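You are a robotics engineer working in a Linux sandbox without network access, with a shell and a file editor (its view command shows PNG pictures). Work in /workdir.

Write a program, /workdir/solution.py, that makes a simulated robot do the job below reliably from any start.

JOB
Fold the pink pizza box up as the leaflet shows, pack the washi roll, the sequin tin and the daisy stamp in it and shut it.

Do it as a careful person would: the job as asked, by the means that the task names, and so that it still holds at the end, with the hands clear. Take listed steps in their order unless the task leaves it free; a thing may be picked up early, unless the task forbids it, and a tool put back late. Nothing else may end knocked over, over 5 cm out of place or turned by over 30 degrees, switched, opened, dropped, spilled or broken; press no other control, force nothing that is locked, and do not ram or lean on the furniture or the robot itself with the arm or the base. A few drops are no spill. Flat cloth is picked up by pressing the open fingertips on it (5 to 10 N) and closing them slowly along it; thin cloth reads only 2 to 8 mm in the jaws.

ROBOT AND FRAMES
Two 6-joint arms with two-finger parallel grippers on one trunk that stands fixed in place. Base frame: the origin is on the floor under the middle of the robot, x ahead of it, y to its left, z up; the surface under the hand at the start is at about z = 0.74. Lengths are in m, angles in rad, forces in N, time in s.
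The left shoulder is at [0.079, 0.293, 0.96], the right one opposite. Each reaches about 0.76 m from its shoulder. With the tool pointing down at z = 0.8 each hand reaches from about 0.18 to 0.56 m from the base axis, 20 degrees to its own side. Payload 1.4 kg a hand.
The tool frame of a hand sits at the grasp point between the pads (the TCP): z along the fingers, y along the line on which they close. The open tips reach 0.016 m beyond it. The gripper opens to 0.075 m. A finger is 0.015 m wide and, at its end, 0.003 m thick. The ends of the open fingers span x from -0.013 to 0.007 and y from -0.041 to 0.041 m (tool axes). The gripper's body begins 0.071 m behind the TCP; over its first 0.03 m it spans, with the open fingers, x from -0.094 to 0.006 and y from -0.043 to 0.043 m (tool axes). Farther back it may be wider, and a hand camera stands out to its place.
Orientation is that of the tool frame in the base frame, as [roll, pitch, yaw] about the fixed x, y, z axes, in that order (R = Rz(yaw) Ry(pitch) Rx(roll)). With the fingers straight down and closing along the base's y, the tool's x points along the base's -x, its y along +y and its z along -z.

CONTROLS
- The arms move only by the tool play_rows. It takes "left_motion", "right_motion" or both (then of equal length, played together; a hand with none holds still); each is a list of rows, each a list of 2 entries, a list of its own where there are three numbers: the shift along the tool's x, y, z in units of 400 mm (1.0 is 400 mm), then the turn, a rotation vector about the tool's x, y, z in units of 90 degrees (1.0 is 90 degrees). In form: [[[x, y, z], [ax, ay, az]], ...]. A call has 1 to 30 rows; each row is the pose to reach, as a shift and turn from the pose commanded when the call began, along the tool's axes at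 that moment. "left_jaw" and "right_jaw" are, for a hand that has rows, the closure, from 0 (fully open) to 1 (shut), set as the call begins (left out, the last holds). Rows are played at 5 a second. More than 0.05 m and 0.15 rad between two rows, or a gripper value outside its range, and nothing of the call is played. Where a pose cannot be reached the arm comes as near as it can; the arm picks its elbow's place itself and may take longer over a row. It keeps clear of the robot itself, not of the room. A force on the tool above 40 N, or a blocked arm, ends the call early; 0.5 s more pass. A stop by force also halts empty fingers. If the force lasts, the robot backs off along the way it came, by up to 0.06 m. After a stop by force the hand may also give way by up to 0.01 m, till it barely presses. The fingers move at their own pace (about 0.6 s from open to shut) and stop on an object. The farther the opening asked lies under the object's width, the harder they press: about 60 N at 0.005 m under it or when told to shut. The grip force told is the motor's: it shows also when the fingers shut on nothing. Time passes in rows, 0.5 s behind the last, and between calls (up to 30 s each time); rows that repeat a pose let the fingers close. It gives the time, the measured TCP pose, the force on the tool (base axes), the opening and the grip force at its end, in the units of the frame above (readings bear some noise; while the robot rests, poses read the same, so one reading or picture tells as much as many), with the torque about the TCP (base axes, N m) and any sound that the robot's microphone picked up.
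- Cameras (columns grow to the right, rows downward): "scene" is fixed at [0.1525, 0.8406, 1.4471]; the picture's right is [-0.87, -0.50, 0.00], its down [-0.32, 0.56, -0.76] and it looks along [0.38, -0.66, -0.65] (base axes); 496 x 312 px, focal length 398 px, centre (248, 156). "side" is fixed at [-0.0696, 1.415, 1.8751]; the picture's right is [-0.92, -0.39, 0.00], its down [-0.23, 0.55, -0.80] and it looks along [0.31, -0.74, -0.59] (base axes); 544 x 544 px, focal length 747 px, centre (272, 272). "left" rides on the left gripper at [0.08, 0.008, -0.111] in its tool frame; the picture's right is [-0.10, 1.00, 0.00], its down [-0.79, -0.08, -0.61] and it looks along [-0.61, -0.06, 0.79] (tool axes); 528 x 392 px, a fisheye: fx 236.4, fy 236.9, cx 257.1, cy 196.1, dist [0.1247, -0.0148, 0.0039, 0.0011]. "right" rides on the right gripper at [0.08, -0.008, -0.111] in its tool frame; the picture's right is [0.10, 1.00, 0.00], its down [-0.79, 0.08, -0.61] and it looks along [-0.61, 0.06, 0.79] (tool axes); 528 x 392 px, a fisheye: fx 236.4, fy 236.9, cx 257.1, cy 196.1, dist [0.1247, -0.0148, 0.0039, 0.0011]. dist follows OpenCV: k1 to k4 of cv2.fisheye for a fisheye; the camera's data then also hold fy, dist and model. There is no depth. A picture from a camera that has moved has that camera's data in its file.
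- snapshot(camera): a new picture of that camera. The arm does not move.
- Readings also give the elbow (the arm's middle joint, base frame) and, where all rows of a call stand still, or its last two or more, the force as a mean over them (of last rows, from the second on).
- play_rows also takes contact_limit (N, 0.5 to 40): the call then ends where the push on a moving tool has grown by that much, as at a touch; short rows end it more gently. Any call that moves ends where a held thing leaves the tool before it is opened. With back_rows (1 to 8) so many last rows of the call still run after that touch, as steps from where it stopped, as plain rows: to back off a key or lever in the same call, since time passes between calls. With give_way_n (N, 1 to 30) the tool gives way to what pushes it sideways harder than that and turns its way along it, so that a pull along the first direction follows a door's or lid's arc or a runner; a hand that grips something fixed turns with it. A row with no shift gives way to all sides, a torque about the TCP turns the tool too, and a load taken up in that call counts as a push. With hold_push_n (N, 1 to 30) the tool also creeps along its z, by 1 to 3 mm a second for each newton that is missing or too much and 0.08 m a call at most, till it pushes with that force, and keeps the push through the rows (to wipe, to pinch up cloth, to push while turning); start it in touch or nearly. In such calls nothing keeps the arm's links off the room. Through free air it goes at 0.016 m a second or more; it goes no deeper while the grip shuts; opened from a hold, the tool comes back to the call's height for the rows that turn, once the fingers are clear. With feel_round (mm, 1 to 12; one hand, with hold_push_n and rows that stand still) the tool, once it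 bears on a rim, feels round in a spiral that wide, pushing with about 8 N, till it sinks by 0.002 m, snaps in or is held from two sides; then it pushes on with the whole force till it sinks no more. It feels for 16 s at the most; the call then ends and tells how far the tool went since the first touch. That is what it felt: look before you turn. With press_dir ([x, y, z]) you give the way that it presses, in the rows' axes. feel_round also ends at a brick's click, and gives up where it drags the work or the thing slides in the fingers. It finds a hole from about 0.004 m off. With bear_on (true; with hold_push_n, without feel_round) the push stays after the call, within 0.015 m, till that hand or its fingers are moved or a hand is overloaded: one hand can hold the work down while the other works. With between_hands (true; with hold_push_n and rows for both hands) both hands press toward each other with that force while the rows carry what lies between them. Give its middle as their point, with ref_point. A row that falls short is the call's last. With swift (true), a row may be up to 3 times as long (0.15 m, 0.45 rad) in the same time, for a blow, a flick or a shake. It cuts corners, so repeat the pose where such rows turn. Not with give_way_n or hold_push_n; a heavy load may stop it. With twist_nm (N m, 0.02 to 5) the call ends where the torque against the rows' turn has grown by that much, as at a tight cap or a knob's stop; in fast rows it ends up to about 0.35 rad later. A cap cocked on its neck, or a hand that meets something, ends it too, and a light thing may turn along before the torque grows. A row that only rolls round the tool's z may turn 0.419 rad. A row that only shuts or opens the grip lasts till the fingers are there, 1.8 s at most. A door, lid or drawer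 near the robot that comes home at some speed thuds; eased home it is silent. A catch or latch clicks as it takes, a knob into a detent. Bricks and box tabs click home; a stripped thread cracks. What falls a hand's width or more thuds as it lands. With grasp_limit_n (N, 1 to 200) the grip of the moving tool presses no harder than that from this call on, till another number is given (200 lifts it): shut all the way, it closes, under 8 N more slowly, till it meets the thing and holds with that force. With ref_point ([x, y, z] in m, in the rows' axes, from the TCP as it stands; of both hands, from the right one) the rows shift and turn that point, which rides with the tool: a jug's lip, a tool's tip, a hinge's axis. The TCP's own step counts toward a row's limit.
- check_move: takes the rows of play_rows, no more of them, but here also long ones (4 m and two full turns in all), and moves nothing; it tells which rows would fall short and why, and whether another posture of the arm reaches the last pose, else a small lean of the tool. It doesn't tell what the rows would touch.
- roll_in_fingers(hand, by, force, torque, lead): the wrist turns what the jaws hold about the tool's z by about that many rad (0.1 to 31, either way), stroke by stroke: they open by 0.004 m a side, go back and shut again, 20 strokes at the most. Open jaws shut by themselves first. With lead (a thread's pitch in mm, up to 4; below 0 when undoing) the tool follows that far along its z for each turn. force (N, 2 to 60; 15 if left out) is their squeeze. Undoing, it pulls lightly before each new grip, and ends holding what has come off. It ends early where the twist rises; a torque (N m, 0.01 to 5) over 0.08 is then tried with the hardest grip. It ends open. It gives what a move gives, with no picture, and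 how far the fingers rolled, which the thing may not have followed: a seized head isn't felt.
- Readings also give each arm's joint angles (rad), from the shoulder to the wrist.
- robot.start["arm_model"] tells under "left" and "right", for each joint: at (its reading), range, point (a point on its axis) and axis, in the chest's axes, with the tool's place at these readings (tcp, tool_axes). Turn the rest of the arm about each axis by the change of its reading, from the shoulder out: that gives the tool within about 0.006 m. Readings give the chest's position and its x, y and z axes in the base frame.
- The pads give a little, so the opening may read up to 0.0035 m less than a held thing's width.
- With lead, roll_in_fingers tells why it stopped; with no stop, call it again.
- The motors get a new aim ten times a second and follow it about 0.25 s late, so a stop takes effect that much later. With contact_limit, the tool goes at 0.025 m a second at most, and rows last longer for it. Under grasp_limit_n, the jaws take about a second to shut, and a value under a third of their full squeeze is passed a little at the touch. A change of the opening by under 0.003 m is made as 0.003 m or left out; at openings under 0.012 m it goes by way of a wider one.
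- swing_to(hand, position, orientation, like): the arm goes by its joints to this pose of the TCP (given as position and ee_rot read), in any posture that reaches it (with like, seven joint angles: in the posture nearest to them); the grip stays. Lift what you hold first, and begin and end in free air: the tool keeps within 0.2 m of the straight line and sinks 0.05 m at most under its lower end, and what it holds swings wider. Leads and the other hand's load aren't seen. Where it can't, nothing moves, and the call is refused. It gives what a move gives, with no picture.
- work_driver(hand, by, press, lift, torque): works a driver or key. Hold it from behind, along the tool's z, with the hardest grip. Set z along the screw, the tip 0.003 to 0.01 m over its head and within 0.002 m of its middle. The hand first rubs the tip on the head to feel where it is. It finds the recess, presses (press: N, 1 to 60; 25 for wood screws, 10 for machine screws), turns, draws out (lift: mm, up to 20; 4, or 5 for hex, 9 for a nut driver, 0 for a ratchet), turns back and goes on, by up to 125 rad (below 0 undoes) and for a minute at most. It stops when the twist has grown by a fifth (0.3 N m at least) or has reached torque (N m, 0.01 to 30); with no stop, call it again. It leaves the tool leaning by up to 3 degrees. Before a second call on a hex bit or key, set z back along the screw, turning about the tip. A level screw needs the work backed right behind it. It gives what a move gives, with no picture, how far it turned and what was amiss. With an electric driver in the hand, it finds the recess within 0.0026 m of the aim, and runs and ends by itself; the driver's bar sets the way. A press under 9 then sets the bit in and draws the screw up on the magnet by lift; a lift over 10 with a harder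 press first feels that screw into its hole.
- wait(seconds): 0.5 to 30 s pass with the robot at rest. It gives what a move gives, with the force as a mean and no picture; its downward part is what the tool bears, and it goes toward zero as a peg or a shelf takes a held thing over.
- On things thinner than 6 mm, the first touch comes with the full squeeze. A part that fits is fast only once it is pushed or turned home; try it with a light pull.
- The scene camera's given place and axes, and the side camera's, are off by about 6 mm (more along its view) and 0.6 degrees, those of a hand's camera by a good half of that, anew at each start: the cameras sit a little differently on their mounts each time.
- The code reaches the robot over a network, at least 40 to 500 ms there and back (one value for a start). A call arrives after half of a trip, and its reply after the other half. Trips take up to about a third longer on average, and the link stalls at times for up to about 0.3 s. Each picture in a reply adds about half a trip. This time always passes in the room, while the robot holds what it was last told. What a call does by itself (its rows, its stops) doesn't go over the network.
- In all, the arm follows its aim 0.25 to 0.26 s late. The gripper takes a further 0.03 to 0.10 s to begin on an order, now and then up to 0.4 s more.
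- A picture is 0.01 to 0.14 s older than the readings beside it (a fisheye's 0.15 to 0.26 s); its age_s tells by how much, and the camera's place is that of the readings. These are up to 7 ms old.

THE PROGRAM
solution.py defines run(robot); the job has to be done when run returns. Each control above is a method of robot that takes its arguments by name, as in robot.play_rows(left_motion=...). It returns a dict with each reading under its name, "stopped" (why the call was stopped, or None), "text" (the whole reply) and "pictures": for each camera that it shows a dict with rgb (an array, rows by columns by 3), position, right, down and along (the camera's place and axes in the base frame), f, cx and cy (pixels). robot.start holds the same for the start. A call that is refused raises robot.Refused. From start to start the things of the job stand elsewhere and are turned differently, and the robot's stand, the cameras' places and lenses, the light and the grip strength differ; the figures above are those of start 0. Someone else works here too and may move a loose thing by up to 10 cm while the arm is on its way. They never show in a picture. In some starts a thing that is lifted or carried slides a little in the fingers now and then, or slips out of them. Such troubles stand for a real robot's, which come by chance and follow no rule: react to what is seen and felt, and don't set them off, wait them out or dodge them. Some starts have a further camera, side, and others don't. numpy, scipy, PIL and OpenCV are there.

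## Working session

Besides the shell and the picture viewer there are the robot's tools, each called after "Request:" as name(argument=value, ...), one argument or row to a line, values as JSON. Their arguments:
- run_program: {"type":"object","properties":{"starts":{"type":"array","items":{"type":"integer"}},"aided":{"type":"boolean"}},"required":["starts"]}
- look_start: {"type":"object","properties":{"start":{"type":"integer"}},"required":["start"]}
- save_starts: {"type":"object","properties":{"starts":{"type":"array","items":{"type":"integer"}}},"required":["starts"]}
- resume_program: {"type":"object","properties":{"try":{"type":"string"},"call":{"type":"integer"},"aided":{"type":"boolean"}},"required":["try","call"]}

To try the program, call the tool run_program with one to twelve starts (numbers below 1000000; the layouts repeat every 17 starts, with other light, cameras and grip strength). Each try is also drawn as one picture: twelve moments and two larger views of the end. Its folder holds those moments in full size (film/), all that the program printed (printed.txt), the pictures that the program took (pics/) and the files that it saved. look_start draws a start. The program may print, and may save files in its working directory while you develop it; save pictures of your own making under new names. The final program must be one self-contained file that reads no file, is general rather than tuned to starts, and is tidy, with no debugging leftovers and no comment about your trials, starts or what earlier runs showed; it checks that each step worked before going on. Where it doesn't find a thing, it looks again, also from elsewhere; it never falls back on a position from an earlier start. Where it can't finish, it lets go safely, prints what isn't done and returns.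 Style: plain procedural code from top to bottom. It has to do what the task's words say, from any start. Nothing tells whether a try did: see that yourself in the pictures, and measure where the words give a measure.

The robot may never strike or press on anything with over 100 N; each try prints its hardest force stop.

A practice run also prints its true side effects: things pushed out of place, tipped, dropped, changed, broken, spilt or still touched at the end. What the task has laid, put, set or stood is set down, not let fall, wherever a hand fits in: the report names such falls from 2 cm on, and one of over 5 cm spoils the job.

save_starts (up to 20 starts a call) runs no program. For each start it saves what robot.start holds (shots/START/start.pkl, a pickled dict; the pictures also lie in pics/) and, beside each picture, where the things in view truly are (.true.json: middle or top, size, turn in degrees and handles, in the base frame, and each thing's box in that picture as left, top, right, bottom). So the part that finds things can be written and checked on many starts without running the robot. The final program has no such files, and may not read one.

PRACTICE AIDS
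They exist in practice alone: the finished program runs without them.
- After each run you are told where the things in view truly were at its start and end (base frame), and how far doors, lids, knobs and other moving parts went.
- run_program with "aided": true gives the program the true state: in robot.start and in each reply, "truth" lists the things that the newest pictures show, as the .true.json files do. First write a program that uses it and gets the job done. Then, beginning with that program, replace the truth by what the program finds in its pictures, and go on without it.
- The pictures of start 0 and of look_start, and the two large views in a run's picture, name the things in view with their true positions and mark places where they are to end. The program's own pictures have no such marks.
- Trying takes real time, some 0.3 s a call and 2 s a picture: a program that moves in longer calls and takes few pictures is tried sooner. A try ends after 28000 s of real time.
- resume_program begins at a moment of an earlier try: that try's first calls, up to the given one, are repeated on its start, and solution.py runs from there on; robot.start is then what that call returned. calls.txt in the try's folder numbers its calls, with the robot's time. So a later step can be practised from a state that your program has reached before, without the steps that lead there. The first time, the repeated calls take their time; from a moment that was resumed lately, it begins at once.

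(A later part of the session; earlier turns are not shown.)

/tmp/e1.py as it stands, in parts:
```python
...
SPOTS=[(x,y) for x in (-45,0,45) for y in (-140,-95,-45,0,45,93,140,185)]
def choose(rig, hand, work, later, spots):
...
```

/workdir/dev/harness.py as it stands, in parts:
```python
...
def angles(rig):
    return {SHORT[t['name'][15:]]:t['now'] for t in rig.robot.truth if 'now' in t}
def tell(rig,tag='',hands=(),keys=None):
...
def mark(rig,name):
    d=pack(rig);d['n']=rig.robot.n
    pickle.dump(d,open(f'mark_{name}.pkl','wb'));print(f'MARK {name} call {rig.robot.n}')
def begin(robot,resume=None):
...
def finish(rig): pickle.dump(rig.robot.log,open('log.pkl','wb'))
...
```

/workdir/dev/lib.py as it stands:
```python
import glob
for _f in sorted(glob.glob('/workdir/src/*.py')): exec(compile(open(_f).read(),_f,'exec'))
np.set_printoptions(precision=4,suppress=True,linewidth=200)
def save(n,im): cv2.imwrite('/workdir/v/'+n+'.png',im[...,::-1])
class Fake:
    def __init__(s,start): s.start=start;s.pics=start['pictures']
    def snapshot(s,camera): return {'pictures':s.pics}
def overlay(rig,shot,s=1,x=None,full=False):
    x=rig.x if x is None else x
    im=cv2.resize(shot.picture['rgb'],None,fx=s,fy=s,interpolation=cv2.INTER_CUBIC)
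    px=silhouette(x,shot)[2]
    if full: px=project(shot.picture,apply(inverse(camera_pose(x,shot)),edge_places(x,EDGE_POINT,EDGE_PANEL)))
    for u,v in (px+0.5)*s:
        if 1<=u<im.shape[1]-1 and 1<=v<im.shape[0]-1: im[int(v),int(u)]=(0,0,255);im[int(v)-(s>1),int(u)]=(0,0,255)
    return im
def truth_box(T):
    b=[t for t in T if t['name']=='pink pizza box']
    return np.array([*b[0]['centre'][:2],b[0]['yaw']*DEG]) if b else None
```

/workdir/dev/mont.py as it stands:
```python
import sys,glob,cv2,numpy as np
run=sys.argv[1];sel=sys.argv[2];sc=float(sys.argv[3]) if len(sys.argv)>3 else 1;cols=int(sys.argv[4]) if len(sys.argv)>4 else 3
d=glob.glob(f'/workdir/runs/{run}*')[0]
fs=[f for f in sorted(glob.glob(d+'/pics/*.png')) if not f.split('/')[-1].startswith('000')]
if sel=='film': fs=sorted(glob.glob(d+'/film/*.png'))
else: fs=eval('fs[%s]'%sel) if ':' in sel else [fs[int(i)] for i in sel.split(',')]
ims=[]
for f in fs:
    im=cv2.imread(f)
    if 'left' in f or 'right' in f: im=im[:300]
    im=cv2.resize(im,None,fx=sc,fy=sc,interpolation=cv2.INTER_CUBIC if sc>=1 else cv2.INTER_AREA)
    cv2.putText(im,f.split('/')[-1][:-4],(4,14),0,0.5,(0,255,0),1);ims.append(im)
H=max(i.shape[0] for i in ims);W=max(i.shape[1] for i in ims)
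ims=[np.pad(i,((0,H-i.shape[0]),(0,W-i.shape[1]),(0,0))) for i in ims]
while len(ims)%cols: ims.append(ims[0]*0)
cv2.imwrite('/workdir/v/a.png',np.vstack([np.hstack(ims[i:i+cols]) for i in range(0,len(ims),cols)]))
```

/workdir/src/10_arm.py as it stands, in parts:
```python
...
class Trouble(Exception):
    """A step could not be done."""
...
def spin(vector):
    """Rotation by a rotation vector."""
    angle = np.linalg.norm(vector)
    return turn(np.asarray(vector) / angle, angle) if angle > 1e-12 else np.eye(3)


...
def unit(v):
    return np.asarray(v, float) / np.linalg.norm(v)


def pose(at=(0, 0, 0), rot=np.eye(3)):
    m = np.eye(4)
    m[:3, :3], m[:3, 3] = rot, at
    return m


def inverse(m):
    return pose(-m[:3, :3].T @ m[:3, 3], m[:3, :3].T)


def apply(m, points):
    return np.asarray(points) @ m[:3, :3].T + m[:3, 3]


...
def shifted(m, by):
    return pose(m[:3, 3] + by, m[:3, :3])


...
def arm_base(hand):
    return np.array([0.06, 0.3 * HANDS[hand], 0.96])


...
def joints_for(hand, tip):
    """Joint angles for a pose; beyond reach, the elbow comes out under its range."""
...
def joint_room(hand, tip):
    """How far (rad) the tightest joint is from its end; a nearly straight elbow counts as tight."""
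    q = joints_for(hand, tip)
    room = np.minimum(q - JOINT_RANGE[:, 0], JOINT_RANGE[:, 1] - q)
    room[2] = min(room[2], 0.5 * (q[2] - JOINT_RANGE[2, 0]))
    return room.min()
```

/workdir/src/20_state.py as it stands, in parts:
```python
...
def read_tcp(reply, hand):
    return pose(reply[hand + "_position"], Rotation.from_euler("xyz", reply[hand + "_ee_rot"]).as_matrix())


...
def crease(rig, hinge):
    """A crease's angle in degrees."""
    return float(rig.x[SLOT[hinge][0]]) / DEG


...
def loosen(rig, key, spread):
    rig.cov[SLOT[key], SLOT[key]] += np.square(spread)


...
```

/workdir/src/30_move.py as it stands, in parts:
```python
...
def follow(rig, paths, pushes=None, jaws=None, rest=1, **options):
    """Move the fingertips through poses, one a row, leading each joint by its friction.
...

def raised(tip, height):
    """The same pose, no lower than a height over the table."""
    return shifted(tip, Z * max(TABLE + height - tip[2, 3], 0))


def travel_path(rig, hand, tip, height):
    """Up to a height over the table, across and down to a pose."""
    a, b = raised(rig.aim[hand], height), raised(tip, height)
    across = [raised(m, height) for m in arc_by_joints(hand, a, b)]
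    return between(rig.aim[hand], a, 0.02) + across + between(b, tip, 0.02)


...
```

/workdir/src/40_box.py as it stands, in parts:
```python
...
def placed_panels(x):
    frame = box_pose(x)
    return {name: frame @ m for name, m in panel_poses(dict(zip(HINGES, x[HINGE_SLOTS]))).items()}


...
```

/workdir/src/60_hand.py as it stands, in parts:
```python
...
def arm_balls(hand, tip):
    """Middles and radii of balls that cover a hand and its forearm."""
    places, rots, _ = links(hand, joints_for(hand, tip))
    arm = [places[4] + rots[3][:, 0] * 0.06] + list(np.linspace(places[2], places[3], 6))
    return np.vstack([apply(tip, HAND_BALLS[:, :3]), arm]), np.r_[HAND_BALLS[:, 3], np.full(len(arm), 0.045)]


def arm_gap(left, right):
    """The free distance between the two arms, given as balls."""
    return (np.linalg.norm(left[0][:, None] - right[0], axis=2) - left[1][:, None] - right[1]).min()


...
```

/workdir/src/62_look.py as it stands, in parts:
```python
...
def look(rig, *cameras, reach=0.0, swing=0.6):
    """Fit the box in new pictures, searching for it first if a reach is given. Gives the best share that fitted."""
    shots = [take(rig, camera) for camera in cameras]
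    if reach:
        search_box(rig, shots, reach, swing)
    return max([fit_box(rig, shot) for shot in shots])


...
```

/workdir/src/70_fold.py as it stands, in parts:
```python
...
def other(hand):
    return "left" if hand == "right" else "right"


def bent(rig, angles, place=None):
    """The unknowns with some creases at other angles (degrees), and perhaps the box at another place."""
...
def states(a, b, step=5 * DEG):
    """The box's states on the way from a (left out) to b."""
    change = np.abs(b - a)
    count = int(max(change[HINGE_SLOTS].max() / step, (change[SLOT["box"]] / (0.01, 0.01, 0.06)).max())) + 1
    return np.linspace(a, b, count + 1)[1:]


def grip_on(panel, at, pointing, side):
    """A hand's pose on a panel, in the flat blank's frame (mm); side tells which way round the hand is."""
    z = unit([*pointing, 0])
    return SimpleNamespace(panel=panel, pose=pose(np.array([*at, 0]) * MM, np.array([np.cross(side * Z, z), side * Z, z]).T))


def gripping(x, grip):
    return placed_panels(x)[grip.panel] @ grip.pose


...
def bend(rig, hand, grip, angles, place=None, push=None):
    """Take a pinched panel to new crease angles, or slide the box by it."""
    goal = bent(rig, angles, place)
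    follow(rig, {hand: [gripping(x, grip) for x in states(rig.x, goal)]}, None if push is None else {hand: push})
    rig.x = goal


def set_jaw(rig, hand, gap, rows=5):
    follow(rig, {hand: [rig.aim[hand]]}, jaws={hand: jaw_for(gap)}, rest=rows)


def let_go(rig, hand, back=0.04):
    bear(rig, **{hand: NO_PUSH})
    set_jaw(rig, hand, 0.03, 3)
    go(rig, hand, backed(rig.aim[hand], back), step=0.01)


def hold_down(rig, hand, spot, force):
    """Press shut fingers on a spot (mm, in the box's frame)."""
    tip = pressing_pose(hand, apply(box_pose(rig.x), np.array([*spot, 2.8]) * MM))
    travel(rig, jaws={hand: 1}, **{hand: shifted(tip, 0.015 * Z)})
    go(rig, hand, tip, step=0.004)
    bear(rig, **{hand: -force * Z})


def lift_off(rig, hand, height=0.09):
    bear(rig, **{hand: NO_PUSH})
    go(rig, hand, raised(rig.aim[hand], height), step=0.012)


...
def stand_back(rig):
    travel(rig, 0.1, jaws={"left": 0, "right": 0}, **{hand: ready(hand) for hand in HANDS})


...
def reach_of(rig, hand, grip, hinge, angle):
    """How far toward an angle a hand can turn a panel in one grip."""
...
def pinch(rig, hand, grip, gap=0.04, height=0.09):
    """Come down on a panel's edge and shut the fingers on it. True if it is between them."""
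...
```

```bash
cd /workdir; cat > /tmp/e2.py <<'E'
exec(open('/tmp/e1.py').read().split('for place in')[0])
def spread(rig):
    P=placed_panels(rig.x);c=np.vstack([apply(P[n],OUTLINES[n]) for n in PANELS]);return c[:,0].min(),c[:,0].max(),c[:,1].min()
import itertools
which=sys.argv[1]
E={'left front ear':(-1,-1),'right front ear':(1,-1)} if which=='f' else {'left back ear':(-1,1),'right back ear':(1,1)}
places=itertools.product((.36,.40),(.24,.28),(-122,-116,-110,-104)) if which=='f' else itertools.product((.36,.40),(.29,.33,.37),(-30,-20,-10))
for place in places:
    out=[]
    for ear,(sx,sy) in E.items():
        for hand in HANDS:
            for s in (1,-1):
                best=None
                for lean in (85,75):
                    rig.x=bent(rig,{'left side':84,'right side':84,ear:0},(place[0],place[1],place[2]*DEG));rig.x=bent(rig,{ear.split()[0]+' side':lean})
                    g=grip_on(ear,(sx*109,sy*99),(-sx,0),s);a=reach_of(rig,hand,g,ear,160)
                    if a>130 and (best is None or a>best[0]+3):
                        later=bent(rig,{ear:min(a,150)})
                        spot,room=choose(rig,other(hand),[gripping(x,g) for x in states(rig.x,later,20*DEG)],later,SPOTS)
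                        best=(a,f'{ear[:5]} {hand[0]}{s:+d} lean{lean} {a:.0f} {spot} {room*1e3:.0f}')
                if best: out.append(best[1])
    print(place,np.round(np.array(spread(rig))*1e3).astype(int),' | '.join(out))
E
python3 /tmp/e2.py f & python3 /tmp/e2.py b > /tmp/o2; wait; cat /tmp/o2
```

```text
(0.36, 0.24, -122) [178 631  27] left  l-1 lean75 160 (0, 185) 95
(0.36, 0.24, -116) [176 640  41] left  l-1 lean75 155 (0, 185) 95
(0.36, 0.24, -110) [176 647  58] left  l-1 lean75 150 (45, 185) 70 | right l+1 lean75 136 (45, 185) 34
(0.36, 0.24, -104) [178 650  77] left  l-1 lean75 145 (45, 185) 74 | right l+1 lean75 141 (45, 185) 15
(0.36, 0.28, -122) [178 631  67] left  l-1 lean85 160 (45, 185) 95
(0.36, 0.28, -116) [176 640  81] left  l-1 lean85 160 (45, 185) 73
(0.36, 0.28, -110) [176 647  98] left  l-1 lean75 160 (45, 185) 60
(0.36, 0.28, -104) [178 650 117] left  l-1 lean75 155 (45, 140) 20 | right l+1 lean75 136 (45, 140) -6
(0.4, 0.24, -122) [218 671  27] left  l-1 lean75 160 (0, 185) 95
(0.4, 0.24, -116) [216 680  41] left  l-1 lean75 155 (0, 140) 60
(0.4, 0.24, -110) [216 687  58] left  l-1 lean75 150 (45, 185) 69 | right l+1 lean75 131 (45, 185) 23
(0.4, 0.24, -104) [218 690  77] left  l-1 lean75 145 (45, 140) 21 | right l+1 lean75 136 (45, 140) -17
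(0.4, 0.28, -122) [218 671  67] left  l-1 lean85 160 (45, 185) 85
(0.4, 0.28, -116) [216 680  81] left  l-1 lean75 160 (45, 185) 64
(0.4, 0.28, -110) [216 687  98] left  l-1 lean75 155 (45, -95) 0
(0.4, 0.28, -104) [218 690 117] left  l-1 lean75 150 (45, -95) -1 | right l+1 lean75 131 (45, 93) -47
(0.36, 0.29, -30) [213 569 107] left  l-1 lean85 160 (45, -140) 24
(0.36, 0.29, -20) [234 542 106] left  l-1 lean85 160 (45, -140) 27 | right l-1 lean85 160 (45, -140) 24
(0.36, 0.29, -10) [259 509 111] left  l-1 lean85 160 (45, -140) 32 | right l-1 lean85 160 (-45, -140) 40
(0.36, 0.33, -30) [213 569 147] left  l-1 lean85 160 (45, -140) 31
(0.36, 0.33, -20) [234 542 146] left  l-1 lean85 160 (45, -140) 33 | right l-1 lean75 160 (0, -140) 50
(0.36, 0.33, -10) [259 509 151] left  l-1 lean85 160 (45, -140) 37 | right l-1 lean85 160 (-45, -140) 54
(0.36, 0.37, -30) [213 569 187] left  l-1 lean85 150 (45, -140) 42
(0.36, 0.37, -20) [234 542 186] left  l-1 lean85 160 (45, -140) 42
(0.36, 0.37, -10) [259 509 191] left  l-1 lean85 160 (45, -140) 44 | right l-1 lean75 160 (-45, -140) 80
(0.4, 0.29, -30) [253 609 107] left  l-1 lean85 160 (45, -140) 28
(0.4, 0.29, -20) [274 582 106] left  l-1 lean85 160 (45, -140) 31 | right l-1 lean85 160 (-45, -140) 50
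(0.4, 0.29, -10) [299 549 111] left  l-1 lean85 160 (45, -140) 36 | right l-1 lean85 160 (-45, -140) 47
(0.4, 0.33, -30) [253 609 147] left  l-1 lean85 160 (45, -140) 37
(0.4, 0.33, -20) [274 582 146] left  l-1 lean85 160 (45, -140) 38
(0.4, 0.33, -10) [299 549 151] left  l-1 lean85 160 (45, -140) 41 | right l-1 lean85 160 (-45, -140) 58
(0.4, 0.37, -30) [253 609 187] left  l-1 lean85 155 (45, -140) 47
(0.4, 0.37, -20) [274 582 186] left  l-1 lean85 160 (45, -140) 47
(0.4, 0.37, -10) [299 549 191] left  l-1 lean85 160 (45, -140) 48 | right l-1 lean85 160 (-45, -140) 67
```

```bash
cd /workdir; cat >> src/70_fold.py <<'E'


def carry(rig, hand, grips, *places):
    """Pinch a wall and slide the box by it through some places (x, y, yaw in degrees)."""
    marks = [rig.x] + [bent(rig, {}, (px, py, yaw * DEG)) for px, py, yaw in places]
    turns = np.round((rig.x[SLOT["box"][2]] - marks[1][SLOT["box"][2]]) / (2 * np.pi))
    rig.x[SLOT["box"][2]] -= turns * 2 * np.pi
    way = [rig.x] + [x for a, b in zip(marks, marks[1:]) for x in states(a, b)]
    grip = max(grips, key=lambda g: min(joint_room(hand, gripping(x, g)) for x in way))
    if not pinch(rig, hand, grip):
        let_go(rig, hand)
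        raise Trouble("the wall wasn't between the fingers")
    follow(rig, {hand: [shifted(gripping(x, grip), 0.002 * Z) for x in way]}, rest=2)
    rig.x[SLOT["box"]] = way[-1][SLOT["box"]]
    let_go(rig, hand)
    loosen(rig, "box", [0.004, 0.004, 0.03])
E
cat > solution.py <<'E'
import sys; sys.path.insert(0,'/workdir/dev')
from harness import *
def run(robot):
    rig=begin(robot,('028_start14','sides'))
    try: work(rig)
    finally: finish(rig)
LEFT=[grip_on('left side',(-108,0),(1,0),s) for s in (1,-1)]
def relook(rig):
    stand_back(rig);loosen(rig,'box',[.003,.003,.02]);print(round(look(rig,'left','right'),2),end=' ')
def ear(rig,name,hand,s,lean,spot):
    side=name.split()[0]+' side';sx=-1 if 'left' in name else 1;sy=-1 if 'front' in name else 1
    g=grip_on(name,(sx*109,sy*99),(-sx,0),s);rest=crease(rig,side)
    hold_down(rig,other(hand),spot,4)
    upright=rig.x;rig.x=bent(rig,{side:lean});tip=gripping(rig.x,g);a=reach_of(rig,hand,g,name,150);rig.x=upright
    tip=pose(gripping(rig.x,g)[:3,3],tip[:3,:3])
    g2=SimpleNamespace(panel=name,pose=inverse(placed_panels(rig.x)[name])@tip)
    pinch(rig,hand,g2);tell(rig,'pinch',[hand])
    bend(rig,hand,g,{side:lean});bend(rig,hand,g,{name:a});tell(rig,'bent %d'%a,[hand])
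    rig.robot.wait(seconds=8)
    bend(rig,hand,g,{name:a*0.59})
    set_jaw(rig,hand,0.04);rig.x=bent(rig,{side:rest})
    let_go(rig,hand);lift_off(rig,other(hand));relook(rig);tell(rig,'done')
def work(rig):
    relook(rig)
    carry(rig,'left',LEFT,(.35,.215,-100));relook(rig);tell(rig,'carried')
    ear(rig,'left front ear','left',-1,65,(45,170))
    ear(rig,'right front ear','right',-1,72,(-45,185))
    mark(rig,'front_ears')
    carry(rig,'left',LEFT,(.35,.26,-60),(.37,.33,-10));relook(rig);tell(rig,'carried')
    ear(rig,'left back ear','left',-1,84,(45,-140))
    ear(rig,'right back ear','left',-1,80,(-45,-140))
    mark(rig,'ears')
E
```

```text
(no output)
```

Request:
resume_program(
  try="028_start14",
  call=121,
  aided=true,
)

```text
start 14: the program crashed; ended at 376 s after 36 calls; force stops 0; side effects: swap box lid is still touched; picture: runs/033_start14/film.png
truly, at the start (base frame, m): pink pizza box middle [0.46, 0.279, 0.741], turned -160.0 degrees; washi roll middle [0.593, -0.082, 0.752], turned 99.0 degrees; pink pizza box inside top [0.461, 0.277, 0.743], turned -160.0 degrees; sequin tin middle [0.518, -0.07, 0.752], turned 111.0 degrees; daisy stamp middle [0.45, -0.101, 0.753], turned 91.0 degrees; pink pizza box right back ear middle [0.398, 0.157, 0.741], turned to 0.0 degrees (shut 90.0, open 0.0); pink pizza box right side middle [0.366, 0.244, 0.741], turned to -0.0 degrees (shut 90.0, open 0.0); goods tray middle [0.52, -0.082, 0.746], turned 99.0 degrees; pink pizza box right lid wing middle [0.439, 0.075, 0.741], turned to 0.0 degrees (shut 90.0, open 0.0); pink pizza box right front ear middle [0.333, 0.333, 0.741], turned to -0.0 degrees (shut 90.0, open 0.0); pink pizza box back wall middle [0.492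, 0.191, 0.741], turned to -0.0 degrees (shut 90.0, open 0.0); pink pizza box lid flap middle [0.551, 0.03, 0.741], turned to 0.0 degrees (shut 90.0, open 0.0); pink pizza box lid middle [0.522, 0.108, 0.741], turned to 0.0 degrees (shut 90.0, open 0.0); pink pizza box front wall middle [0.428, 0.366, 0.741], turned to -0.0 degrees (shut 90.0, open 0.0); pink pizza box wall top middle [0.419, 0.392, 0.741], turned to -0.0 degrees (shut 90.0, open 0.0); pink pizza box inner wall middle [0.41, 0.417, 0.741], turned to 0.0 degrees (shut 90.0, open 0.0)
truly, at the end (base frame, m): pink pizza box middle [0.352, 0.213, 0.742], turned -100.0 degrees; washi roll middle [0.593, -0.082, 0.752], turned 99.0 degrees; pink pizza box inside top [0.354, 0.212, 0.743], turned -100.0 degrees; sequin tin middle [0.518, -0.07, 0.752], turned 111.0 degrees; daisy stamp middle [0.45, -0.101, 0.753], turned 91.0 degrees; pink pizza box left lid wing middle [0.549, 0.269, 0.742], turned to 1.1 degrees (shut 90.0, open 0.0); pink pizza box lid middle [0.53, 0.18, 0.741], turned to 1.1 degrees (shut 90.0, open 0.0); pink pizza box right front ear middle [0.244, 0.151, 0.765], turned to -0.9 degrees (shut 90.0, open 0.0); pink pizza box left back ear middle [0.458, 0.281, 0.765], turned to -0.9 degrees (shut 90.0, open 0.0); pink pizza box lid flap middle [0.613, 0.166, 0.741], turned to 0.1 degrees (shut 90.0, open 0.0); pink pizza box back wall middle [0.444, 0.196, 0.742], turned to -1.4 degrees (shut 90.0, open 0.0); pink pizza box right side middle [0.338, 0.135, 0.766], turned to 83.5 degrees (shut 90.0, open 0.0); pink pizza box right lid wing middle [0.517, 0.091, 0.742], turned to 1.0 degrees (shut 90.0, open 0.0); pink pizza box front wall middle [0.26, 0.229, 0.742], turned to 0.6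 degrees (shut 90.0, open 0.0); pink pizza box wall top middle [0.233, 0.234, 0.742], turned to -0.0 degrees (shut 90.0, open 0.0); pink pizza box inner wall middle [0.207, 0.239, 0.742], turned to -0.0 degrees (shut 90.0, open 0.0)
truly, parts that move: pink pizza box right back ear turns from 90 (shut) to 0 (open) degrees: 0 at the start, -1 to 0 on the way, -1 at the end; pink pizza box right side turns from 90 (shut) to 0 (open) degrees: -0 at the start, -0 to 84 on the way, 83.5 at the end; pink pizza box right lid wing turns from 90 (shut) to 0 (open) degrees: 0 at the start, 0 to 1 on the way, 1 at the end; pink pizza box right front ear turns from 90 (shut) to 0 (open) degrees: -0 at the start, -1 to -0 on the way, -0.9 at the end; pink pizza box back wall turns from 90 (shut) to 0 (open) degrees: -0 at the start, -2.9 to 0.3 on the way, -1.4 at the end; pink pizza box lid flap turns from 90 (shut) to 0 (open) degrees: 0 at the start, 0 to 0.1 on the way, 0.1 at the end; pink pizza box lid turns from 90 (shut) to 0 (open) degrees: 0 at the start, 0 to 2.3 on the way, 1.1 at the end; pink pizza box front wall turns from 90 (shut) to 0 (open) degrees: -0 at the start, -0 to 0.7 on the way, 0.6 at the end
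0.59 gap 0.0022 58.9
0.52 [134 307s] carried Ls=84 Rs=84 Rfe=-1 Rbe=-1 Rw=1 box 348,211,-101 est+1+2+1
gap 0.0022 60.0
[140 325s] pinch Ls=65 Lfe=-2 Rbe=-1 Lw=1 Rw=1 box 349,203,-98 tilt 1 est+0+10-2 |l at -77,-101,31.2 err 1.3,-2.3,-2.7 F [-2 -1  2]
[142 334s] bent 145 Ls=65 Lfe=144 Rbe=-1 bw=-3 lid=2 Lw=1 Rw=1 box 352,212,-100 tilt 1 est-3+1-0 |l at -72,-34,38.7 err 1.4,4.7,-0.2 F [-2  4 -3]
0.61 [153 361s] done Ls=68 Rs=84 Lfe=85 Rbe=-1 bw=-1 Rw=1 box 352,213,-100 est-0+2+0
Traceback (most recent call last):
  File "solution.py", line 5, in run
    try: work(rig)
         ~~~~^^^^^
  File "solution.py", line 27, in work
    ear(rig,'right front ear','right',-1,72,(-45,185))
    ~~~^^^^^^^^^^^^^^^^^^^^^^^^^^^^^^^^^^^^^^^^^^^^^^^
  File "solution.py", line 17, in ear
    pinch(rig,hand,g2);tell(rig,'pinch',[hand])
    ~~~~~^^^^^^^^^^^^^
  File "/workdir/src/70_fold.py", line 173, in pinch
    travel(rig, height, jaws={hand: jaw_for(gap)}, **{hand: backed(tip, 0.04)})
    ~~~~~~^^^^^^^^^^^^^^^^^^^^^^^^^^^^^^^^^^^^^^^^^^^^^^^^^^^^^^^^^^^^^^^^^^^^^
  File "/workdir/src/30_move.py", line 104, in travel
    follow(rig, {hand: travel_path(rig, hand, tip, height) for hand, tip in tips.items()}, jaws=jaws, rest=2)
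    ~~~~~~^^^^^^^^^^^^^^^^^^^^^^^^^^^^^^^^^^^^^^^^^^^^^^^^^^^^^^^^^^^^^^^^^^^^^^^^^^^^^^^^^^^^^^^^^^^^^^^^^^^
  File "/workdir/src/30_move.py", line 70, in follow
    play(rig, orders, jaws, **options)
    ~~~~^^^^^^^^^^^^^^^^^^^^^^^^^^^^^^
  File "/workdir/src/30_move.py", line 42, in play
    raise Trouble(f"a move ended early: {cause}")
lib.Trouble: a move ended early: right hand out of reach, approached as far as the arm can
```

```bash
cd /workdir; cat > dev/last.py <<'E'
import sys,glob,pickle; sys.path.insert(0,'/workdir/dev')
from lib import *
L=pickle.load(open(glob.glob(f'/workdir/runs/{sys.argv[1]}*')[0]+'/log.pkl','rb'))
e=L[-1];r=e['r'];rig=SimpleNamespace(**e['rig'])
print({k:v for k,v in r.items() if k not in('pictures','truth','chest axes','chest position')})
for h in HANDS:
    if h+'_motion' in e['kw']:
        print(h,len(e['kw'][h+'_motion']))
        for row in e['kw'][h+'_motion'][::3]:
            m=rig.ordered[h]@pose(np.array(row[0])*.4,spin(np.array(row[1])*np.pi/2))@inverse(TIP_TO_TCP)
            o=other(h);print(m[:3,3],joints_for(h,m),round(arm_gap(arm_balls(h,m),arm_balls(o,read_tcp(r,o)@inverse(TIP_TO_TCP)))*1e3))
E
python3 dev/last.py 033; python3 dev/mont.py 033 film 0.6 4; python3 -c "
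import cv2,glob
f=sorted(glob.glob('/workdir/runs/033_start14/film/*.png'))[-1];cv2.imwrite('/workdir/v/a.png',cv2.imread(f))"
```

```text
{'stopped': None, 'time': 375.6, 'left_position': [0.537, 0.2248, 0.7566], 'left_ee_rot': [-3.138, 0.307, 3.006], 'left_wrist_force': [0.8, -0.5, 11.8], 'left_wrist_torque': [0.01, 0.07, 0.05], 'left_finger_gap': 0.0, 'left_gripper_force': 44.5, 'left_joint angles': [0.155, 0.923, 0.0, 1.386, 0.525, 1.573, 0.019], 'left_elbow': [0.2879, 0.2639, 1.1189], 'right_position': [0.2331, 0.1431, 0.8462], 'right_ee_rot': [-2.815, 0.007, -0.15], 'right_wrist_force': [0.7, 1.7, 0.7], 'right_wrist_torque': [-0.08, -0.05, -0.05], 'right_finger_gap': 0.0398, 'right_gripper_force': 0.0, 'right_joint angles': [1.271, 0.574, 0.0, 1.676, 0.569, 1.517, -1.71], 'right_elbow': [0.1081, -0.1441, 1.1821], 'right hand out of reach, approached as far as the arm can': "row 18 (row 18: the arm would meet the robot's body; short by 0.023 m and 0.035 rad)", "right joints allow a turn about the tool's z of": [3.84, -0.175]}
right 20
[0.3265 0.0275 0.8786] [ 0.8972  0.5661  1.4222  0.9359  1.5833 -0.0381] 83
[0.3153 0.0515 0.8693] [ 0.968   0.5631  1.4696  0.8444  1.5469 -0.3563] 67
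[0.3029 0.0701 0.8609] [ 1.0389  0.56    1.5171  0.7825  1.5385 -0.6745] 58
[0.2878 0.0924 0.8538] [ 1.1098  0.5568  1.5645  0.7205  1.5302 -0.9927] 57
[0.268  0.1174 0.8482] [ 1.1807  0.5535  1.6121  0.6585  1.522  -1.3108] 62
[0.2417 0.1433 0.8438] [ 1.2516  0.5502  1.6596  0.5966  1.5139 -1.6289] 74
[0.2292 0.1452 0.8018] [ 1.2759  0.6295  1.7046  0.5158  1.5114 -1.7343] 101
```

View /workdir/v/a.png

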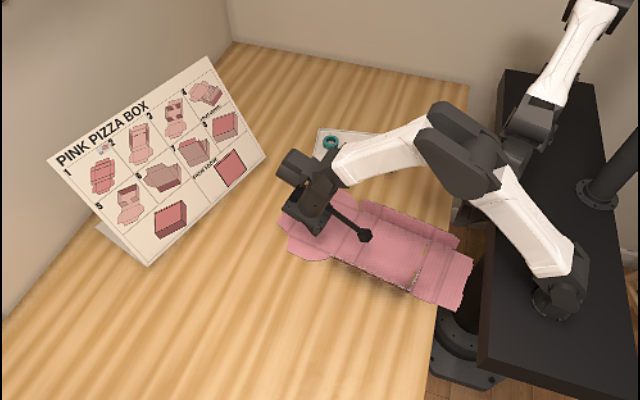

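```bash
cd /workdir; cat > /tmp/e3.py <<'E'
exec(open('/tmp/e1.py').read().split('for place in')[0])
import itertools,pickle
L=pickle.load(open('/workdir/runs/033_start14/log.pkl','rb'));r=L[-1]['r']
m=read_tcp(r,'right')@inverse(TIP_TO_TCP);b=arm_balls('right',m);k=(b[0][:11,0]-b[1][:11]).argmin();print('body',b[0][k],b[1][k])
def spread(rig):
    P=placed_panels(rig.x);c=np.vstack([apply(P[n],OUTLINES[n]) for n in PANELS]);return c[:,0].min(),c[:,0].max(),c[:,1].min()
ear=sys.argv[1];sx=-1 if 'left' in ear else 1;sy=-1 if 'front' in ear else 1
res=[]
for place in itertools.product((.35,.38,.41,.44),(.20,.24,.28,.33,.38),range(-160,41,10)):
    rig.x=bent(rig,{'left side':84,'right side':84,ear:0},(place[0],place[1],place[2]*DEG))
    sp=spread(rig)
    if sp[1]>.655 or sp[2]<.06: continue
    for hand in HANDS:
        for s in (1,-1):
            for lean in (85,72):
                rig.x=bent(rig,{ear.split()[0]+' side':lean})
                g=grip_on(ear,(sx*109,sy*99),(-sx,0),s);a=reach_of(rig,hand,g,ear,150)
                if a>143:
                    later=bent(rig,{ear:a});work=[gripping(x,g) for x in [rig.x,*states(rig.x,later,20*DEG)]]
                    body=min((lambda b:(b[0][:11,0]-b[1][:11]).min())(arm_balls(hand,w)) for w in work)
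                    spot,room=choose(rig,other(hand),work,later,SPOTS)
                    if room>0 and body>.13: res.append((room,f'{place} {hand[0]}{s:+d} lean{lean} {a:.0f} {spot} room {room*1e3:.0f} body {body*1e3:.0f} {np.round(np.array(sp)*1e3).astype(int)}'))
                    break
res.sort(reverse=True);print(ear,len(res));print('\n'.join(r[1] for r in res[:14]))
E
python3 /tmp/e3.py 'left front ear' > /tmp/o1 & python3 /tmp/e3.py 'right front ear' > /tmp/o2; wait; cat /tmp/o1 /tmp/o2
```

```text
body [0.1582 0.1129 0.9056] 0.038
left front ear 25
(0.38, 0.24, 40) r+1 lean72 150 (45, 185) room 113 body 250 [151 544  64]
(0.44, 0.38, -160) l-1 lean85 150 (45, 185) room 106 body 363 [314 622  93]
(0.41, 0.38, -150) l-1 lean85 150 (45, 185) room 105 body 316 [263 619 105]
(0.44, 0.38, -150) l-1 lean85 150 (45, 185) room 105 body 346 [293 649 105]
(0.38, 0.38, -140) l-1 lean85 150 (45, 185) room 103 body 267 [216 609 126]
(0.41, 0.38, -160) l-1 lean85 150 (45, 185) room 102 body 333 [284 592  93]
(0.35, 0.38, -140) l-1 lean85 150 (45, 185) room 102 body 237 [186 579 126]
(0.38, 0.38, -150) l-1 lean85 150 (45, 185) room 101 body 286 [233 589 105]
(0.35, 0.38, -130) l-1 lean85 150 (45, 185) room 101 body 217 [174 604 151]
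(0.41, 0.33, -140) l-1 lean85 150 (45, 185) room 100 body 297 [246 639  76]
(0.38, 0.33, -130) l-1 lean85 150 (45, 185) room 100 body 247 [204 634 101]
(0.35, 0.33, -120) l-1 lean85 150 (45, 185) room 99 body 199 [167 625 121]
(0.35, 0.33, -130) l-1 lean85 150 (45, 185) room 98 body 217 [174 604 101]
(0.38, 0.38, -160) l-1 lean85 150 (45, 185) room 98 body 303 [254 562  93]
body [0.1582 0.1129 0.9056] 0.038
right front ear 31
(0.35, 0.38, -160) l-1 lean85 150 (-45, 185) room 84 body 154 [224 532  93]
(0.41, 0.38, -160) l-1 lean85 150 (0, 185) room 65 body 214 [284 592  93]
(0.38, 0.38, -160) l-1 lean85 150 (0, 185) room 65 body 184 [254 562  93]
(0.35, 0.38, -150) l-1 lean85 150 (0, 185) room 64 body 135 [203 559 105]
(0.38, 0.38, -150) l-1 lean85 150 (0, 185) room 64 body 165 [233 589 105]
(0.38, 0.33, -140) l-1 lean85 150 (0, 185) room 63 body 152 [216 609  76]
(0.44, 0.38, -160) l-1 lean85 150 (45, 185) room 57 body 244 [314 622  93]
(0.41, 0.38, -150) l-1 lean85 150 (45, 185) room 57 body 195 [263 619 105]
(0.44, 0.38, -150) l-1 lean85 150 (45, 185) room 57 body 225 [293 649 105]
(0.38, 0.38, -140) l-1 lean85 150 (45, 185) room 56 body 152 [216 609 126]
(0.41, 0.33, -140) l-1 lean85 150 (45, 185) room 56 body 182 [246 639  76]
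(0.35, 0.2, -90) r-1 lean72 150 (-45, 185) room 39 body 142 [181 634  88]
(0.35, 0.24, -90) r-1 lean72 150 (-45, 185) room 33 body 142 [181 634 128]
(0.35, 0.38, 40) l+1 lean72 150 (-45, -140) room 18 body 353 [121 514 204]
```

```bash
cd /workdir; cat > solution.py <<'E'
import sys; sys.path.insert(0,'/workdir/dev')
from harness import *
def run(robot):
    rig=begin(robot,('028_start14','sides'))
    try: work(rig)
    finally: finish(rig)
LEFT=[grip_on('left side',(-108,0),(1,0),s) for s in (1,-1)]
def relook(rig):
    stand_back(rig);loosen(rig,'box',[.003,.003,.02]);print(round(look(rig,'left','right'),2),end=' ')
def ear(rig,name,hand,s,spot):
    side=name.split()[0]+' side';sx=-1 if 'left' in name else 1;sy=-1 if 'front' in name else 1
    g=grip_on(name,(sx*109,sy*99),(-sx,0),s)
    hold_down(rig,other(hand),spot,4)
    a=reach_of(rig,hand,g,name,150)
    pinch(rig,hand,g);tell(rig,'pinch',[hand])
    bend(rig,hand,g,{name:a});tell(rig,'bent %d'%a,[hand])
    rig.robot.wait(seconds=8)
    bend(rig,hand,g,{name:a*0.59})
    let_go(rig,hand);lift_off(rig,other(hand));relook(rig);tell(rig,'done')
def work(rig):
    relook(rig)
    carry(rig,'left',LEFT,(.35,.3,-100),(.39,.37,-150));relook(rig);tell(rig,'carried')
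    ear(rig,'left front ear','left',-1,(20,185))
    ear(rig,'right front ear','left',-1,(0,185))
    mark(rig,'front_ears')
    carry(rig,'left',LEFT,(.35,.34,-120),(.35,.33,-60),(.37,.33,-10));relook(rig);tell(rig,'carried')
    ear(rig,'left back ear','left',-1,(45,-140))
    ear(rig,'right back ear','left',-1,(-45,-140))
    mark(rig,'ears')
    g=max(LEFT,key=lambda g:joint_room('left',gripping(rig.x,g)))
    pinch(rig,'left',g)
    for a,w in ((65,0.5),(90,.5),(65,15),(84,.5),(90,.5),(90,10),(100,10)):
        bend(rig,'left',g,{'left side':a});rig.robot.wait(seconds=w);tell(rig,'held',keys=['Ls']);set_jaw(rig,'left',.06);rig.robot.wait(seconds=2);tell(rig,'rest',keys=['Ls'])
        bend(rig,'left',g,{'left side':angles(rig)['Ls']});set_jaw(rig,'left',0)
E
```

```text
(no output)
```

Request:
resume_program(
  try="028_start14",
  call=121,
  aided=true,
)

```text
start 14: the program crashed; ended at 411 s after 45 calls; force stops 0; side effects: swap box lid is still touched; picture: runs/034_start14/film.png
truly, at the start (base frame, m): pink pizza box middle [0.46, 0.279, 0.741], turned -160.0 degrees; washi roll middle [0.593, -0.082, 0.752], turned 99.0 degrees; pink pizza box inside top [0.461, 0.277, 0.743], turned -160.0 degrees; sequin tin middle [0.518, -0.07, 0.752], turned 111.0 degrees; daisy stamp middle [0.45, -0.101, 0.753], turned 91.0 degrees; pink pizza box right back ear middle [0.398, 0.157, 0.741], turned to 0.0 degrees (shut 90.0, open 0.0); pink pizza box right side middle [0.366, 0.244, 0.741], turned to -0.0 degrees (shut 90.0, open 0.0); goods tray middle [0.52, -0.082, 0.746], turned 99.0 degrees; pink pizza box right lid wing middle [0.439, 0.075, 0.741], turned to 0.0 degrees (shut 90.0, open 0.0); pink pizza box right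 front ear middle [0.333, 0.333, 0.741], turned to -0.0 degrees (shut 90.0, open 0.0); pink pizza box back wall middle [0.492, 0.191, 0.741], turned to -0.0 degrees (shut 90.0, open 0.0); pink pizza box lid flap middle [0.551, 0.03, 0.741], turned to 0.0 degrees (shut 90.0, open 0.0); pink pizza box lid middle [0.522, 0.108, 0.741], turned to 0.0 degrees (shut 90.0, open 0.0); pink pizza box front wall middle [0.428, 0.366, 0.741], turned to -0.0 degrees (shut 90.0, open 0.0); pink pizza box wall top middle [0.419, 0.392, 0.741], turned to -0.0 degrees (shut 90.0, open 0.0); pink pizza box inner wall middle [0.41, 0.417, 0.741], turned to 0.0 degrees (shut 90.0, open 0.0)
truly, at the end (base frame, m): pink pizza box middle [0.385, 0.366, 0.742], turned -147.0 degrees; washi roll middle [0.593, -0.082, 0.752], turned 99.0 degrees; pink pizza box inside top [0.386, 0.364, 0.743], turned -147.0 degrees; sequin tin middle [0.518, -0.07, 0.752], turned 111.0 degrees; daisy stamp middle [0.45, -0.101, 0.753], turned 91.0 degrees; pink pizza box lid middle [0.483, 0.213, 0.741], turned to 0.8 degrees (shut 90.0, open 0.0); pink pizza box right front ear middle [0.307, 0.395, 0.768], turned to 88.4 degrees (shut 90.0, open 0.0); pink pizza box lid flap middle [0.528, 0.143, 0.742], turned to 0.2 degrees (shut 90.0, open 0.0); pink pizza box right lid wing middle [0.409, 0.162, 0.742], turned to 0.9 degrees (shut 90.0, open 0.0); pink pizza box left lid wing middle [0.56, 0.259, 0.742], turned to 1.0 degrees (shut 90.0, open 0.0); pink pizza box right side middle [0.319, 0.323, 0.766], turned to 84.2 degrees (shut 90.0, open 0.0); pink pizza box back wall middle [0.435, 0.287, 0.742], turned to -1.0 degrees (shut 90.0, open 0.0); pink pizza box front wall middle [0.334, 0.444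, 0.742], turned to 0.6 degrees (shut 90.0, open 0.0); pink pizza box wall top middle [0.32, 0.467, 0.742], turned to -0.0 degrees (shut 90.0, open 0.0); pink pizza box left front ear middle [0.39, 0.451, 0.769], turned to 84.5 degrees (shut 90.0, open 0.0); pink pizza box right back ear middle [0.368, 0.245, 0.766], turned to -1.0 degrees (shut 90.0, open 0.0)
truly, parts that move: pink pizza box right back ear turns from 90 (shut) to 0 (open) degrees: 0 at the start, -1 to 0 on the way, -1 at the end; pink pizza box right side turns from 90 (shut) to 0 (open) degrees: -0 at the start, -0 to 87.5 on the way, 84.2 at the end; pink pizza box right lid wing turns from 90 (shut) to 0 (open) degrees: 0 at the start, 0 to 1 on the way, 0.9 at the end; pink pizza box right front ear turns from 90 (shut) to 0 (open) degrees: -0 at the start, -1 to 150.5 on the way, 88.4 at the end; pink pizza box back wall turns from 90 (shut) to 0 (open) degrees: -0 at the start, -2.4 to 0.4 on the way, -1 at the end; pink pizza box lid flap turns from 90 (shut) to 0 (open) degrees: 0 at the start, 0 to 0.2 on the way, 0.2 at the end; pink pizza box lid turns from 90 (shut) to 0 (open) degrees: 0 at the start, 0 to 1.9 on the way, 0.8 at the end; pink pizza box front wall turns from 90 (shut) to 0 (open) degrees: -0 at the start, -0 to 0.6 on the way, 0.6 at the end
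0.58 gap 0.0022 59.0
0.53 [134 314s] carried Ls=85 Rs=84 Rfe=-1 Rbe=-1 Rw=1 box 387,366,-150 est+1+3-0
gap 0.0022 59.1
[140 333s] pinch Ls=86 Rbe=-1 Lw=1 Rw=1 box 387,366,-150 est+1+3-0 |l at -79,-98,31.7 err -0.5,0.7,-2.1 F [-1  1  4]
[142 341s] bent 150 Ls=84 Lfe=142 Rbe=-1 Lw=1 Rw=1 box 384,363,-148 est+4+6-2 |l at -54,-40,33.2 err 8.0,-2.6,-1.7 F [-4  0  0]
0.59 [152 365s] done Ls=84 Rs=84 Lfe=85 Rfe=-1 Rbe=-1 box 384,364,-147 est+1+2-0
gap 0.002 59.6
[158 385s] pinch Rs=88 Rbe=-1 Lw=1 box 383,363,-147 est+2+3-0 |l at 79,-98,30.8 err 0.6,0.6,-3.1 F [-1  1  3]
[160 392s] bent 150 Rs=86 Lfe=85 Rfe=150 Rbe=-1 bw=-2 lid=2 Lw=1 box 384,364,-147 est+1+2-0 |l at 61,-36,32.6 err -0.8,0.9,-2.2 F [-4  3 -3]
Traceback (most recent call last):
  File "solution.py", line 5, in run
    try: work(rig)
         ~~~~^^^^^
  File "solution.py", line 24, in work
    ear(rig,'right front ear','left',-1,(0,185))
    ~~~^^^^^^^^^^^^^^^^^^^^^^^^^^^^^^^^^^^^^^^^^
  File "solution.py", line 19, in ear
    let_go(rig,hand);lift_off(rig,other(hand));relook(rig);tell(rig,'done')
                     ~~~~~~~~^^^^^^^^^^^^^^^^^
  File "/workdir/src/70_fold.py", line 73, in lift_off
    go(rig, hand, raised(rig.aim[hand], height), step=0.012)
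    ~~^^^^^^^^^^^^^^^^^^^^^^^^^^^^^^^^^^^^^^^^^^^^^^^^^^^^^^
  File "/workdir/src/30_move.py", line 75, in go
    follow(rig, {hand: through([rig.aim[hand], *poses], step, swing)},
    ~~~~~~^^^^^^^^^^^^^^^^^^^^^^^^^^^^^^^^^^^^^^^^^^^^^^^^^^^^^^^^^^^^
  File "/workdir/src/30_move.py", line 60, in follow
    raise Trouble(f"the {hand} arm can't reach {np.round(tip[:3, 3], 3)}")
lib.Trouble: the right arm can't reach [0.488 0.214 0.83 ]
```

```bash
cd /workdir; python3 - <<'E'
p='src/30_move.py';s=open(p).read()
s=s.replace('''def raised(tip, height):
    """The same pose, no lower than a height over the table."""
    return shifted(tip, Z * max(TABLE + height - tip[2, 3], 0))
''','''def raised(hand, tip, height):
    """The same pose, no lower than a height over the table, and drawn toward the shoulder if reach asks for it."""
    tip = shifted(tip, Z * max(TABLE + height - tip[2, 3], 0))
    inward = unit((arm_base(hand) - tip[:3, 3]) * [1, 1, 0])
    choices = [shifted(tip, inward * distance) for distance in np.arange(0, 0.08, 0.005)]
    return next((choice for choice in choices if joint_room(hand, choice) > 0.02), tip)
''')
s=s.replace("raised(rig.aim[hand], height), raised(tip, height)","raised(hand, rig.aim[hand], height), raised(hand, tip, height)").replace("[raised(m, height)","[raised(hand, m, height)")
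open(p,'w').write(s)
E
sed -i 's/raised(rig.aim\[hand\]/raised(hand, rig.aim[hand]/' src/65_drag.py src/70_fold.py; grep -n "raised(" src/*.py
sed -i 's/(.39,.37,-150)/(.385,.345,-147)/' solution.py
```

```text
src/30_move.py:91:def raised(hand, tip, height):
src/30_move.py:101:    a, b = raised(hand, rig.aim[hand], height), raised(hand, tip, height)
src/30_move.py:102:    across = [raised(hand, m, height) for m in arc_by_joints(hand, a, b)]
src/65_drag.py:70:    follow(rig, {hand: between(rig.aim[hand], raised(hand, rig.aim[hand], 0.11), 0.012) for hand in HANDS},
src/70_fold.py:73:    go(rig, hand, raised(hand, rig.aim[hand], height), step=0.012)
```

Request:
resume_program(
  try="028_start14",
  call=121,
  aided=true,
)

```text
start 14: the program crashed; ended at 379 s after 36 calls; force stops 0; side effects: swap box lid is still touched; picture: runs/035_start14/film.png
truly, at the start (base frame, m): pink pizza box middle [0.46, 0.279, 0.741], turned -160.0 degrees; washi roll middle [0.593, -0.082, 0.752], turned 99.0 degrees; pink pizza box inside top [0.461, 0.277, 0.743], turned -160.0 degrees; sequin tin middle [0.518, -0.07, 0.752], turned 111.0 degrees; daisy stamp middle [0.45, -0.101, 0.753], turned 91.0 degrees; pink pizza box right back ear middle [0.398, 0.157, 0.741], turned to 0.0 degrees (shut 90.0, open 0.0); pink pizza box right side middle [0.366, 0.244, 0.741], turned to -0.0 degrees (shut 90.0, open 0.0); goods tray middle [0.52, -0.082, 0.746], turned 99.0 degrees; pink pizza box right lid wing middle [0.439, 0.075, 0.741], turned to 0.0 degrees (shut 90.0, open 0.0); pink pizza box right front ear middle [0.333, 0.333, 0.741], turned to -0.0 degrees (shut 90.0, open 0.0); pink pizza box back wall middle [0.492, 0.191, 0.741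], turned to -0.0 degrees (shut 90.0, open 0.0); pink pizza box lid flap middle [0.551, 0.03, 0.741], turned to 0.0 degrees (shut 90.0, open 0.0); pink pizza box lid middle [0.522, 0.108, 0.741], turned to 0.0 degrees (shut 90.0, open 0.0); pink pizza box front wall middle [0.428, 0.366, 0.741], turned to -0.0 degrees (shut 90.0, open 0.0); pink pizza box wall top middle [0.419, 0.392, 0.741], turned to -0.0 degrees (shut 90.0, open 0.0); pink pizza box inner wall middle [0.41, 0.417, 0.741], turned to 0.0 degrees (shut 90.0, open 0.0)
truly, at the end (base frame, m): pink pizza box middle [0.38, 0.336, 0.742], turned -143.0 degrees; washi roll middle [0.593, -0.082, 0.752], turned 99.0 degrees; pink pizza box inside top [0.381, 0.335, 0.743], turned -143.0 degrees; sequin tin middle [0.518, -0.07, 0.752], turned 111.0 degrees; daisy stamp middle [0.45, -0.101, 0.753], turned 91.0 degrees; pink pizza box lid middle [0.489, 0.191, 0.741], turned to 0.0 degrees (shut 90.0, open 0.0); pink pizza box right front ear middle [0.259, 0.364, 0.765], turned to -0.9 degrees (shut 90.0, open 0.0); pink pizza box lid flap middle [0.539, 0.124, 0.741], turned to 0.1 degrees (shut 90.0, open 0.0); pink pizza box right lid wing middle [0.418, 0.135, 0.742], turned to 0.9 degrees (shut 90.0, open 0.0); pink pizza box left lid wing middle [0.562, 0.243, 0.742], turned to 1.1 degrees (shut 90.0, open 0.0); pink pizza box back wall middle [0.436, 0.261, 0.741], turned to -0.0 degrees (shut 90.0, open 0.0); pink pizza box front wall middle [0.324, 0.411, 0.742], turned to 0.3 degrees (shut 90.0, open 0.0); pink pizza box wall top middle [0.308, 0.433, 0.742], turned to -0.0 degrees (shut 90.0, open 0.0); pink pizza box right side middle [0.317, 0.289, 0.766], turned to 83.7 degrees (shut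 90.0, open 0.0); pink pizza box inner wall middle [0.291, 0.454, 0.742], turned to -0.0 degrees (shut 90.0, open 0.0); pink pizza box right back ear middle [0.372, 0.214, 0.765], turned to -1.0 degrees (shut 90.0, open 0.0)
truly, parts that move: pink pizza box right back ear turns from 90 (shut) to 0 (open) degrees: 0 at the start, -1 to 0 on the way, -1 at the end; pink pizza box right side turns from 90 (shut) to 0 (open) degrees: -0 at the start, -0 to 84 on the way, 83.7 at the end; pink pizza box right lid wing turns from 90 (shut) to 0 (open) degrees: 0 at the start, 0 to 1 on the way, 0.9 at the end; pink pizza box right front ear turns from 90 (shut) to 0 (open) degrees: -0 at the start, -1 to -0 on the way, -0.9 at the end; pink pizza box back wall turns from 90 (shut) to 0 (open) degrees: -0 at the start, -0.5 to 0.3 on the way, -0 at the end; pink pizza box lid flap turns from 90 (shut) to 0 (open) degrees: 0 at the start, 0 to 0.1 on the way, 0.1 at the end; pink pizza box lid turns from 90 (shut) to 0 (open) degrees: 0 at the start, 0 to 0.2 on the way, 0 at the end; pink pizza box front wall turns from 90 (shut) to 0 (open) degrees: -0 at the start, -0 to 0.3 on the way, 0.3 at the end
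0.59 gap 0.0022 58.9
0.4 [134 313s] carried Ls=85 Rs=84 Rfe=-1 Rbe=-1 Rw=1 box 382,341,-147 est+2+3-1
gap 0.0022 58.7
[140 331s] pinch Ls=86 Rbe=-1 Lw=1 Rw=1 box 382,341,-147 est+2+3-1 |l at -77,-98,31.7 err 0.9,0.7,-2.1 F [-1  0  5]
[142 339s] bent 150 Ls=84 Lfe=140 Rbe=-1 Lw=1 Rw=1 box 380,336,-143 est+4+8-5 |l at -51,-40,33.5 err 11.2,-2.6,-1.3 F [-2  0 -1]
0.44 [152 363s] done Ls=83 Rs=84 Lfe=84 Rfe=-1 Rbe=-1 box 380,336,-143 est+2+4-0
Traceback (most recent call last):
  File "solution.py", line 5, in run
    try: work(rig)
         ~~~~^^^^^
  File "solution.py", line 24, in work
    ear(rig,'right front ear','left',-1,(0,185))
    ~~~^^^^^^^^^^^^^^^^^^^^^^^^^^^^^^^^^^^^^^^^^
  File "solution.py", line 15, in ear
    pinch(rig,hand,g);tell(rig,'pinch',[hand])
    ~~~~~^^^^^^^^^^^^
  File "/workdir/src/70_fold.py", line 174, in pinch
    go(rig, hand, tip, step=0.006)
    ~~^^^^^^^^^^^^^^^^^^^^^^^^^^^^
  File "/workdir/src/30_move.py", line 75, in go
    follow(rig, {hand: through([rig.aim[hand], *poses], step, swing)},
    ~~~~~~^^^^^^^^^^^^^^^^^^^^^^^^^^^^^^^^^^^^^^^^^^^^^^^^^^^^^^^^^^^^
  File "/workdir/src/30_move.py", line 70, in follow
    play(rig, orders, jaws, **options)
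    ~~~~^^^^^^^^^^^^^^^^^^^^^^^^^^^^^^
  File "/workdir/src/30_move.py", line 42, in play
    raise Trouble(f"a move ended early: {cause}")
lib.Trouble: a move ended early: left hand out of reach, approached as far as the arm can
```

```bash
cd /workdir; python3 dev/last.py 035 | cut -c1-900; python3 - <<'E'
import sys; sys.path.insert(0,'/workdir/dev')
from lib import *
import pickle
r=pickle.load(open('/workdir/runs/035_start14/log.pkl','rb'))[-1]['r']
m=read_tcp(r,'left')@inverse(TIP_TO_TCP);b=arm_balls('left',m);print(np.c_[b[0],b[1]][:12])
E
```

```text
{'stopped': None, 'time': 379.1, 'left_position': [0.2555, 0.3699, 0.8115], 'left_ee_rot': [-3.138, 0.009, -0.888], 'left_wrist_force': [0.9, -0.5, 2.2], 'left_wrist_torque': [-0.06, 0.01, -0.08], 'left_finger_gap': 0.04, 'left_gripper_force': 0.0, 'left_joint angles': [-0.548, -0.03, 0.0, 2.588, 0.579, 1.58, 1.705], 'left_elbow': [0.071, 0.3061, 1.2239], 'left hand out of reach, approached as far as the arm can': "row 3 (row 3: the arm would meet the robot's body; short by 0.004 m and 0.0 rad)", 'right_position': [0.4923, 0.1855, 0.7609], 'right_ee_rot': [-3.105, 0.735, -2.26], 'right_wrist_force': [-2.2, -1.8, 9.3], 'right_wrist_torque': [0.03, -0.02, -0.01], 'right_finger_gap': 0.0, 'right_gripper_force': 44.9, 'right_joint angles': [0.85, 1.321, 0.0, 0.717, 0.368, 1.587, -0.024], 'right_elbow': [0.2419, -0.0931, 1.0252], "left joints allow a turn about the tool's z of": [4.014, 0.0]}
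left 8
[0.2522 0.3713 0.7987] [-0.5562 -0.0487  2.5888  0.6033  1.5851  1.7092] 146
[0.2521 0.3713 0.7817] [-0.5567  0.0164  2.6202  0.5071  1.5849  1.7057] 146
[0.252  0.3712 0.7646] [-0.5573  0.0897  2.6462  0.4082  1.5848  1.7022] 142
[[0.2504 0.3761 0.8106 0.018 ]
 [0.2398 0.389  0.8407 0.032 ]
 [0.2244 0.376  0.8806 0.04  ]
 [0.2554 0.4013 0.8808 0.04  ]
 [0.196  0.4109 0.8811 0.038 ]
 [0.2271 0.4362 0.8812 0.038 ]
 [0.2281 0.4029 0.9309 0.032 ]
 [0.2282 0.4025 0.9809 0.036 ]
 [0.2716 0.3493 0.9373 0.02  ]
 [0.2906 0.3261 0.937  0.02  ]
 [0.3101 0.3021 0.9327 0.022 ]
 [0.2795 0.4337 0.9783 0.045 ]]
```

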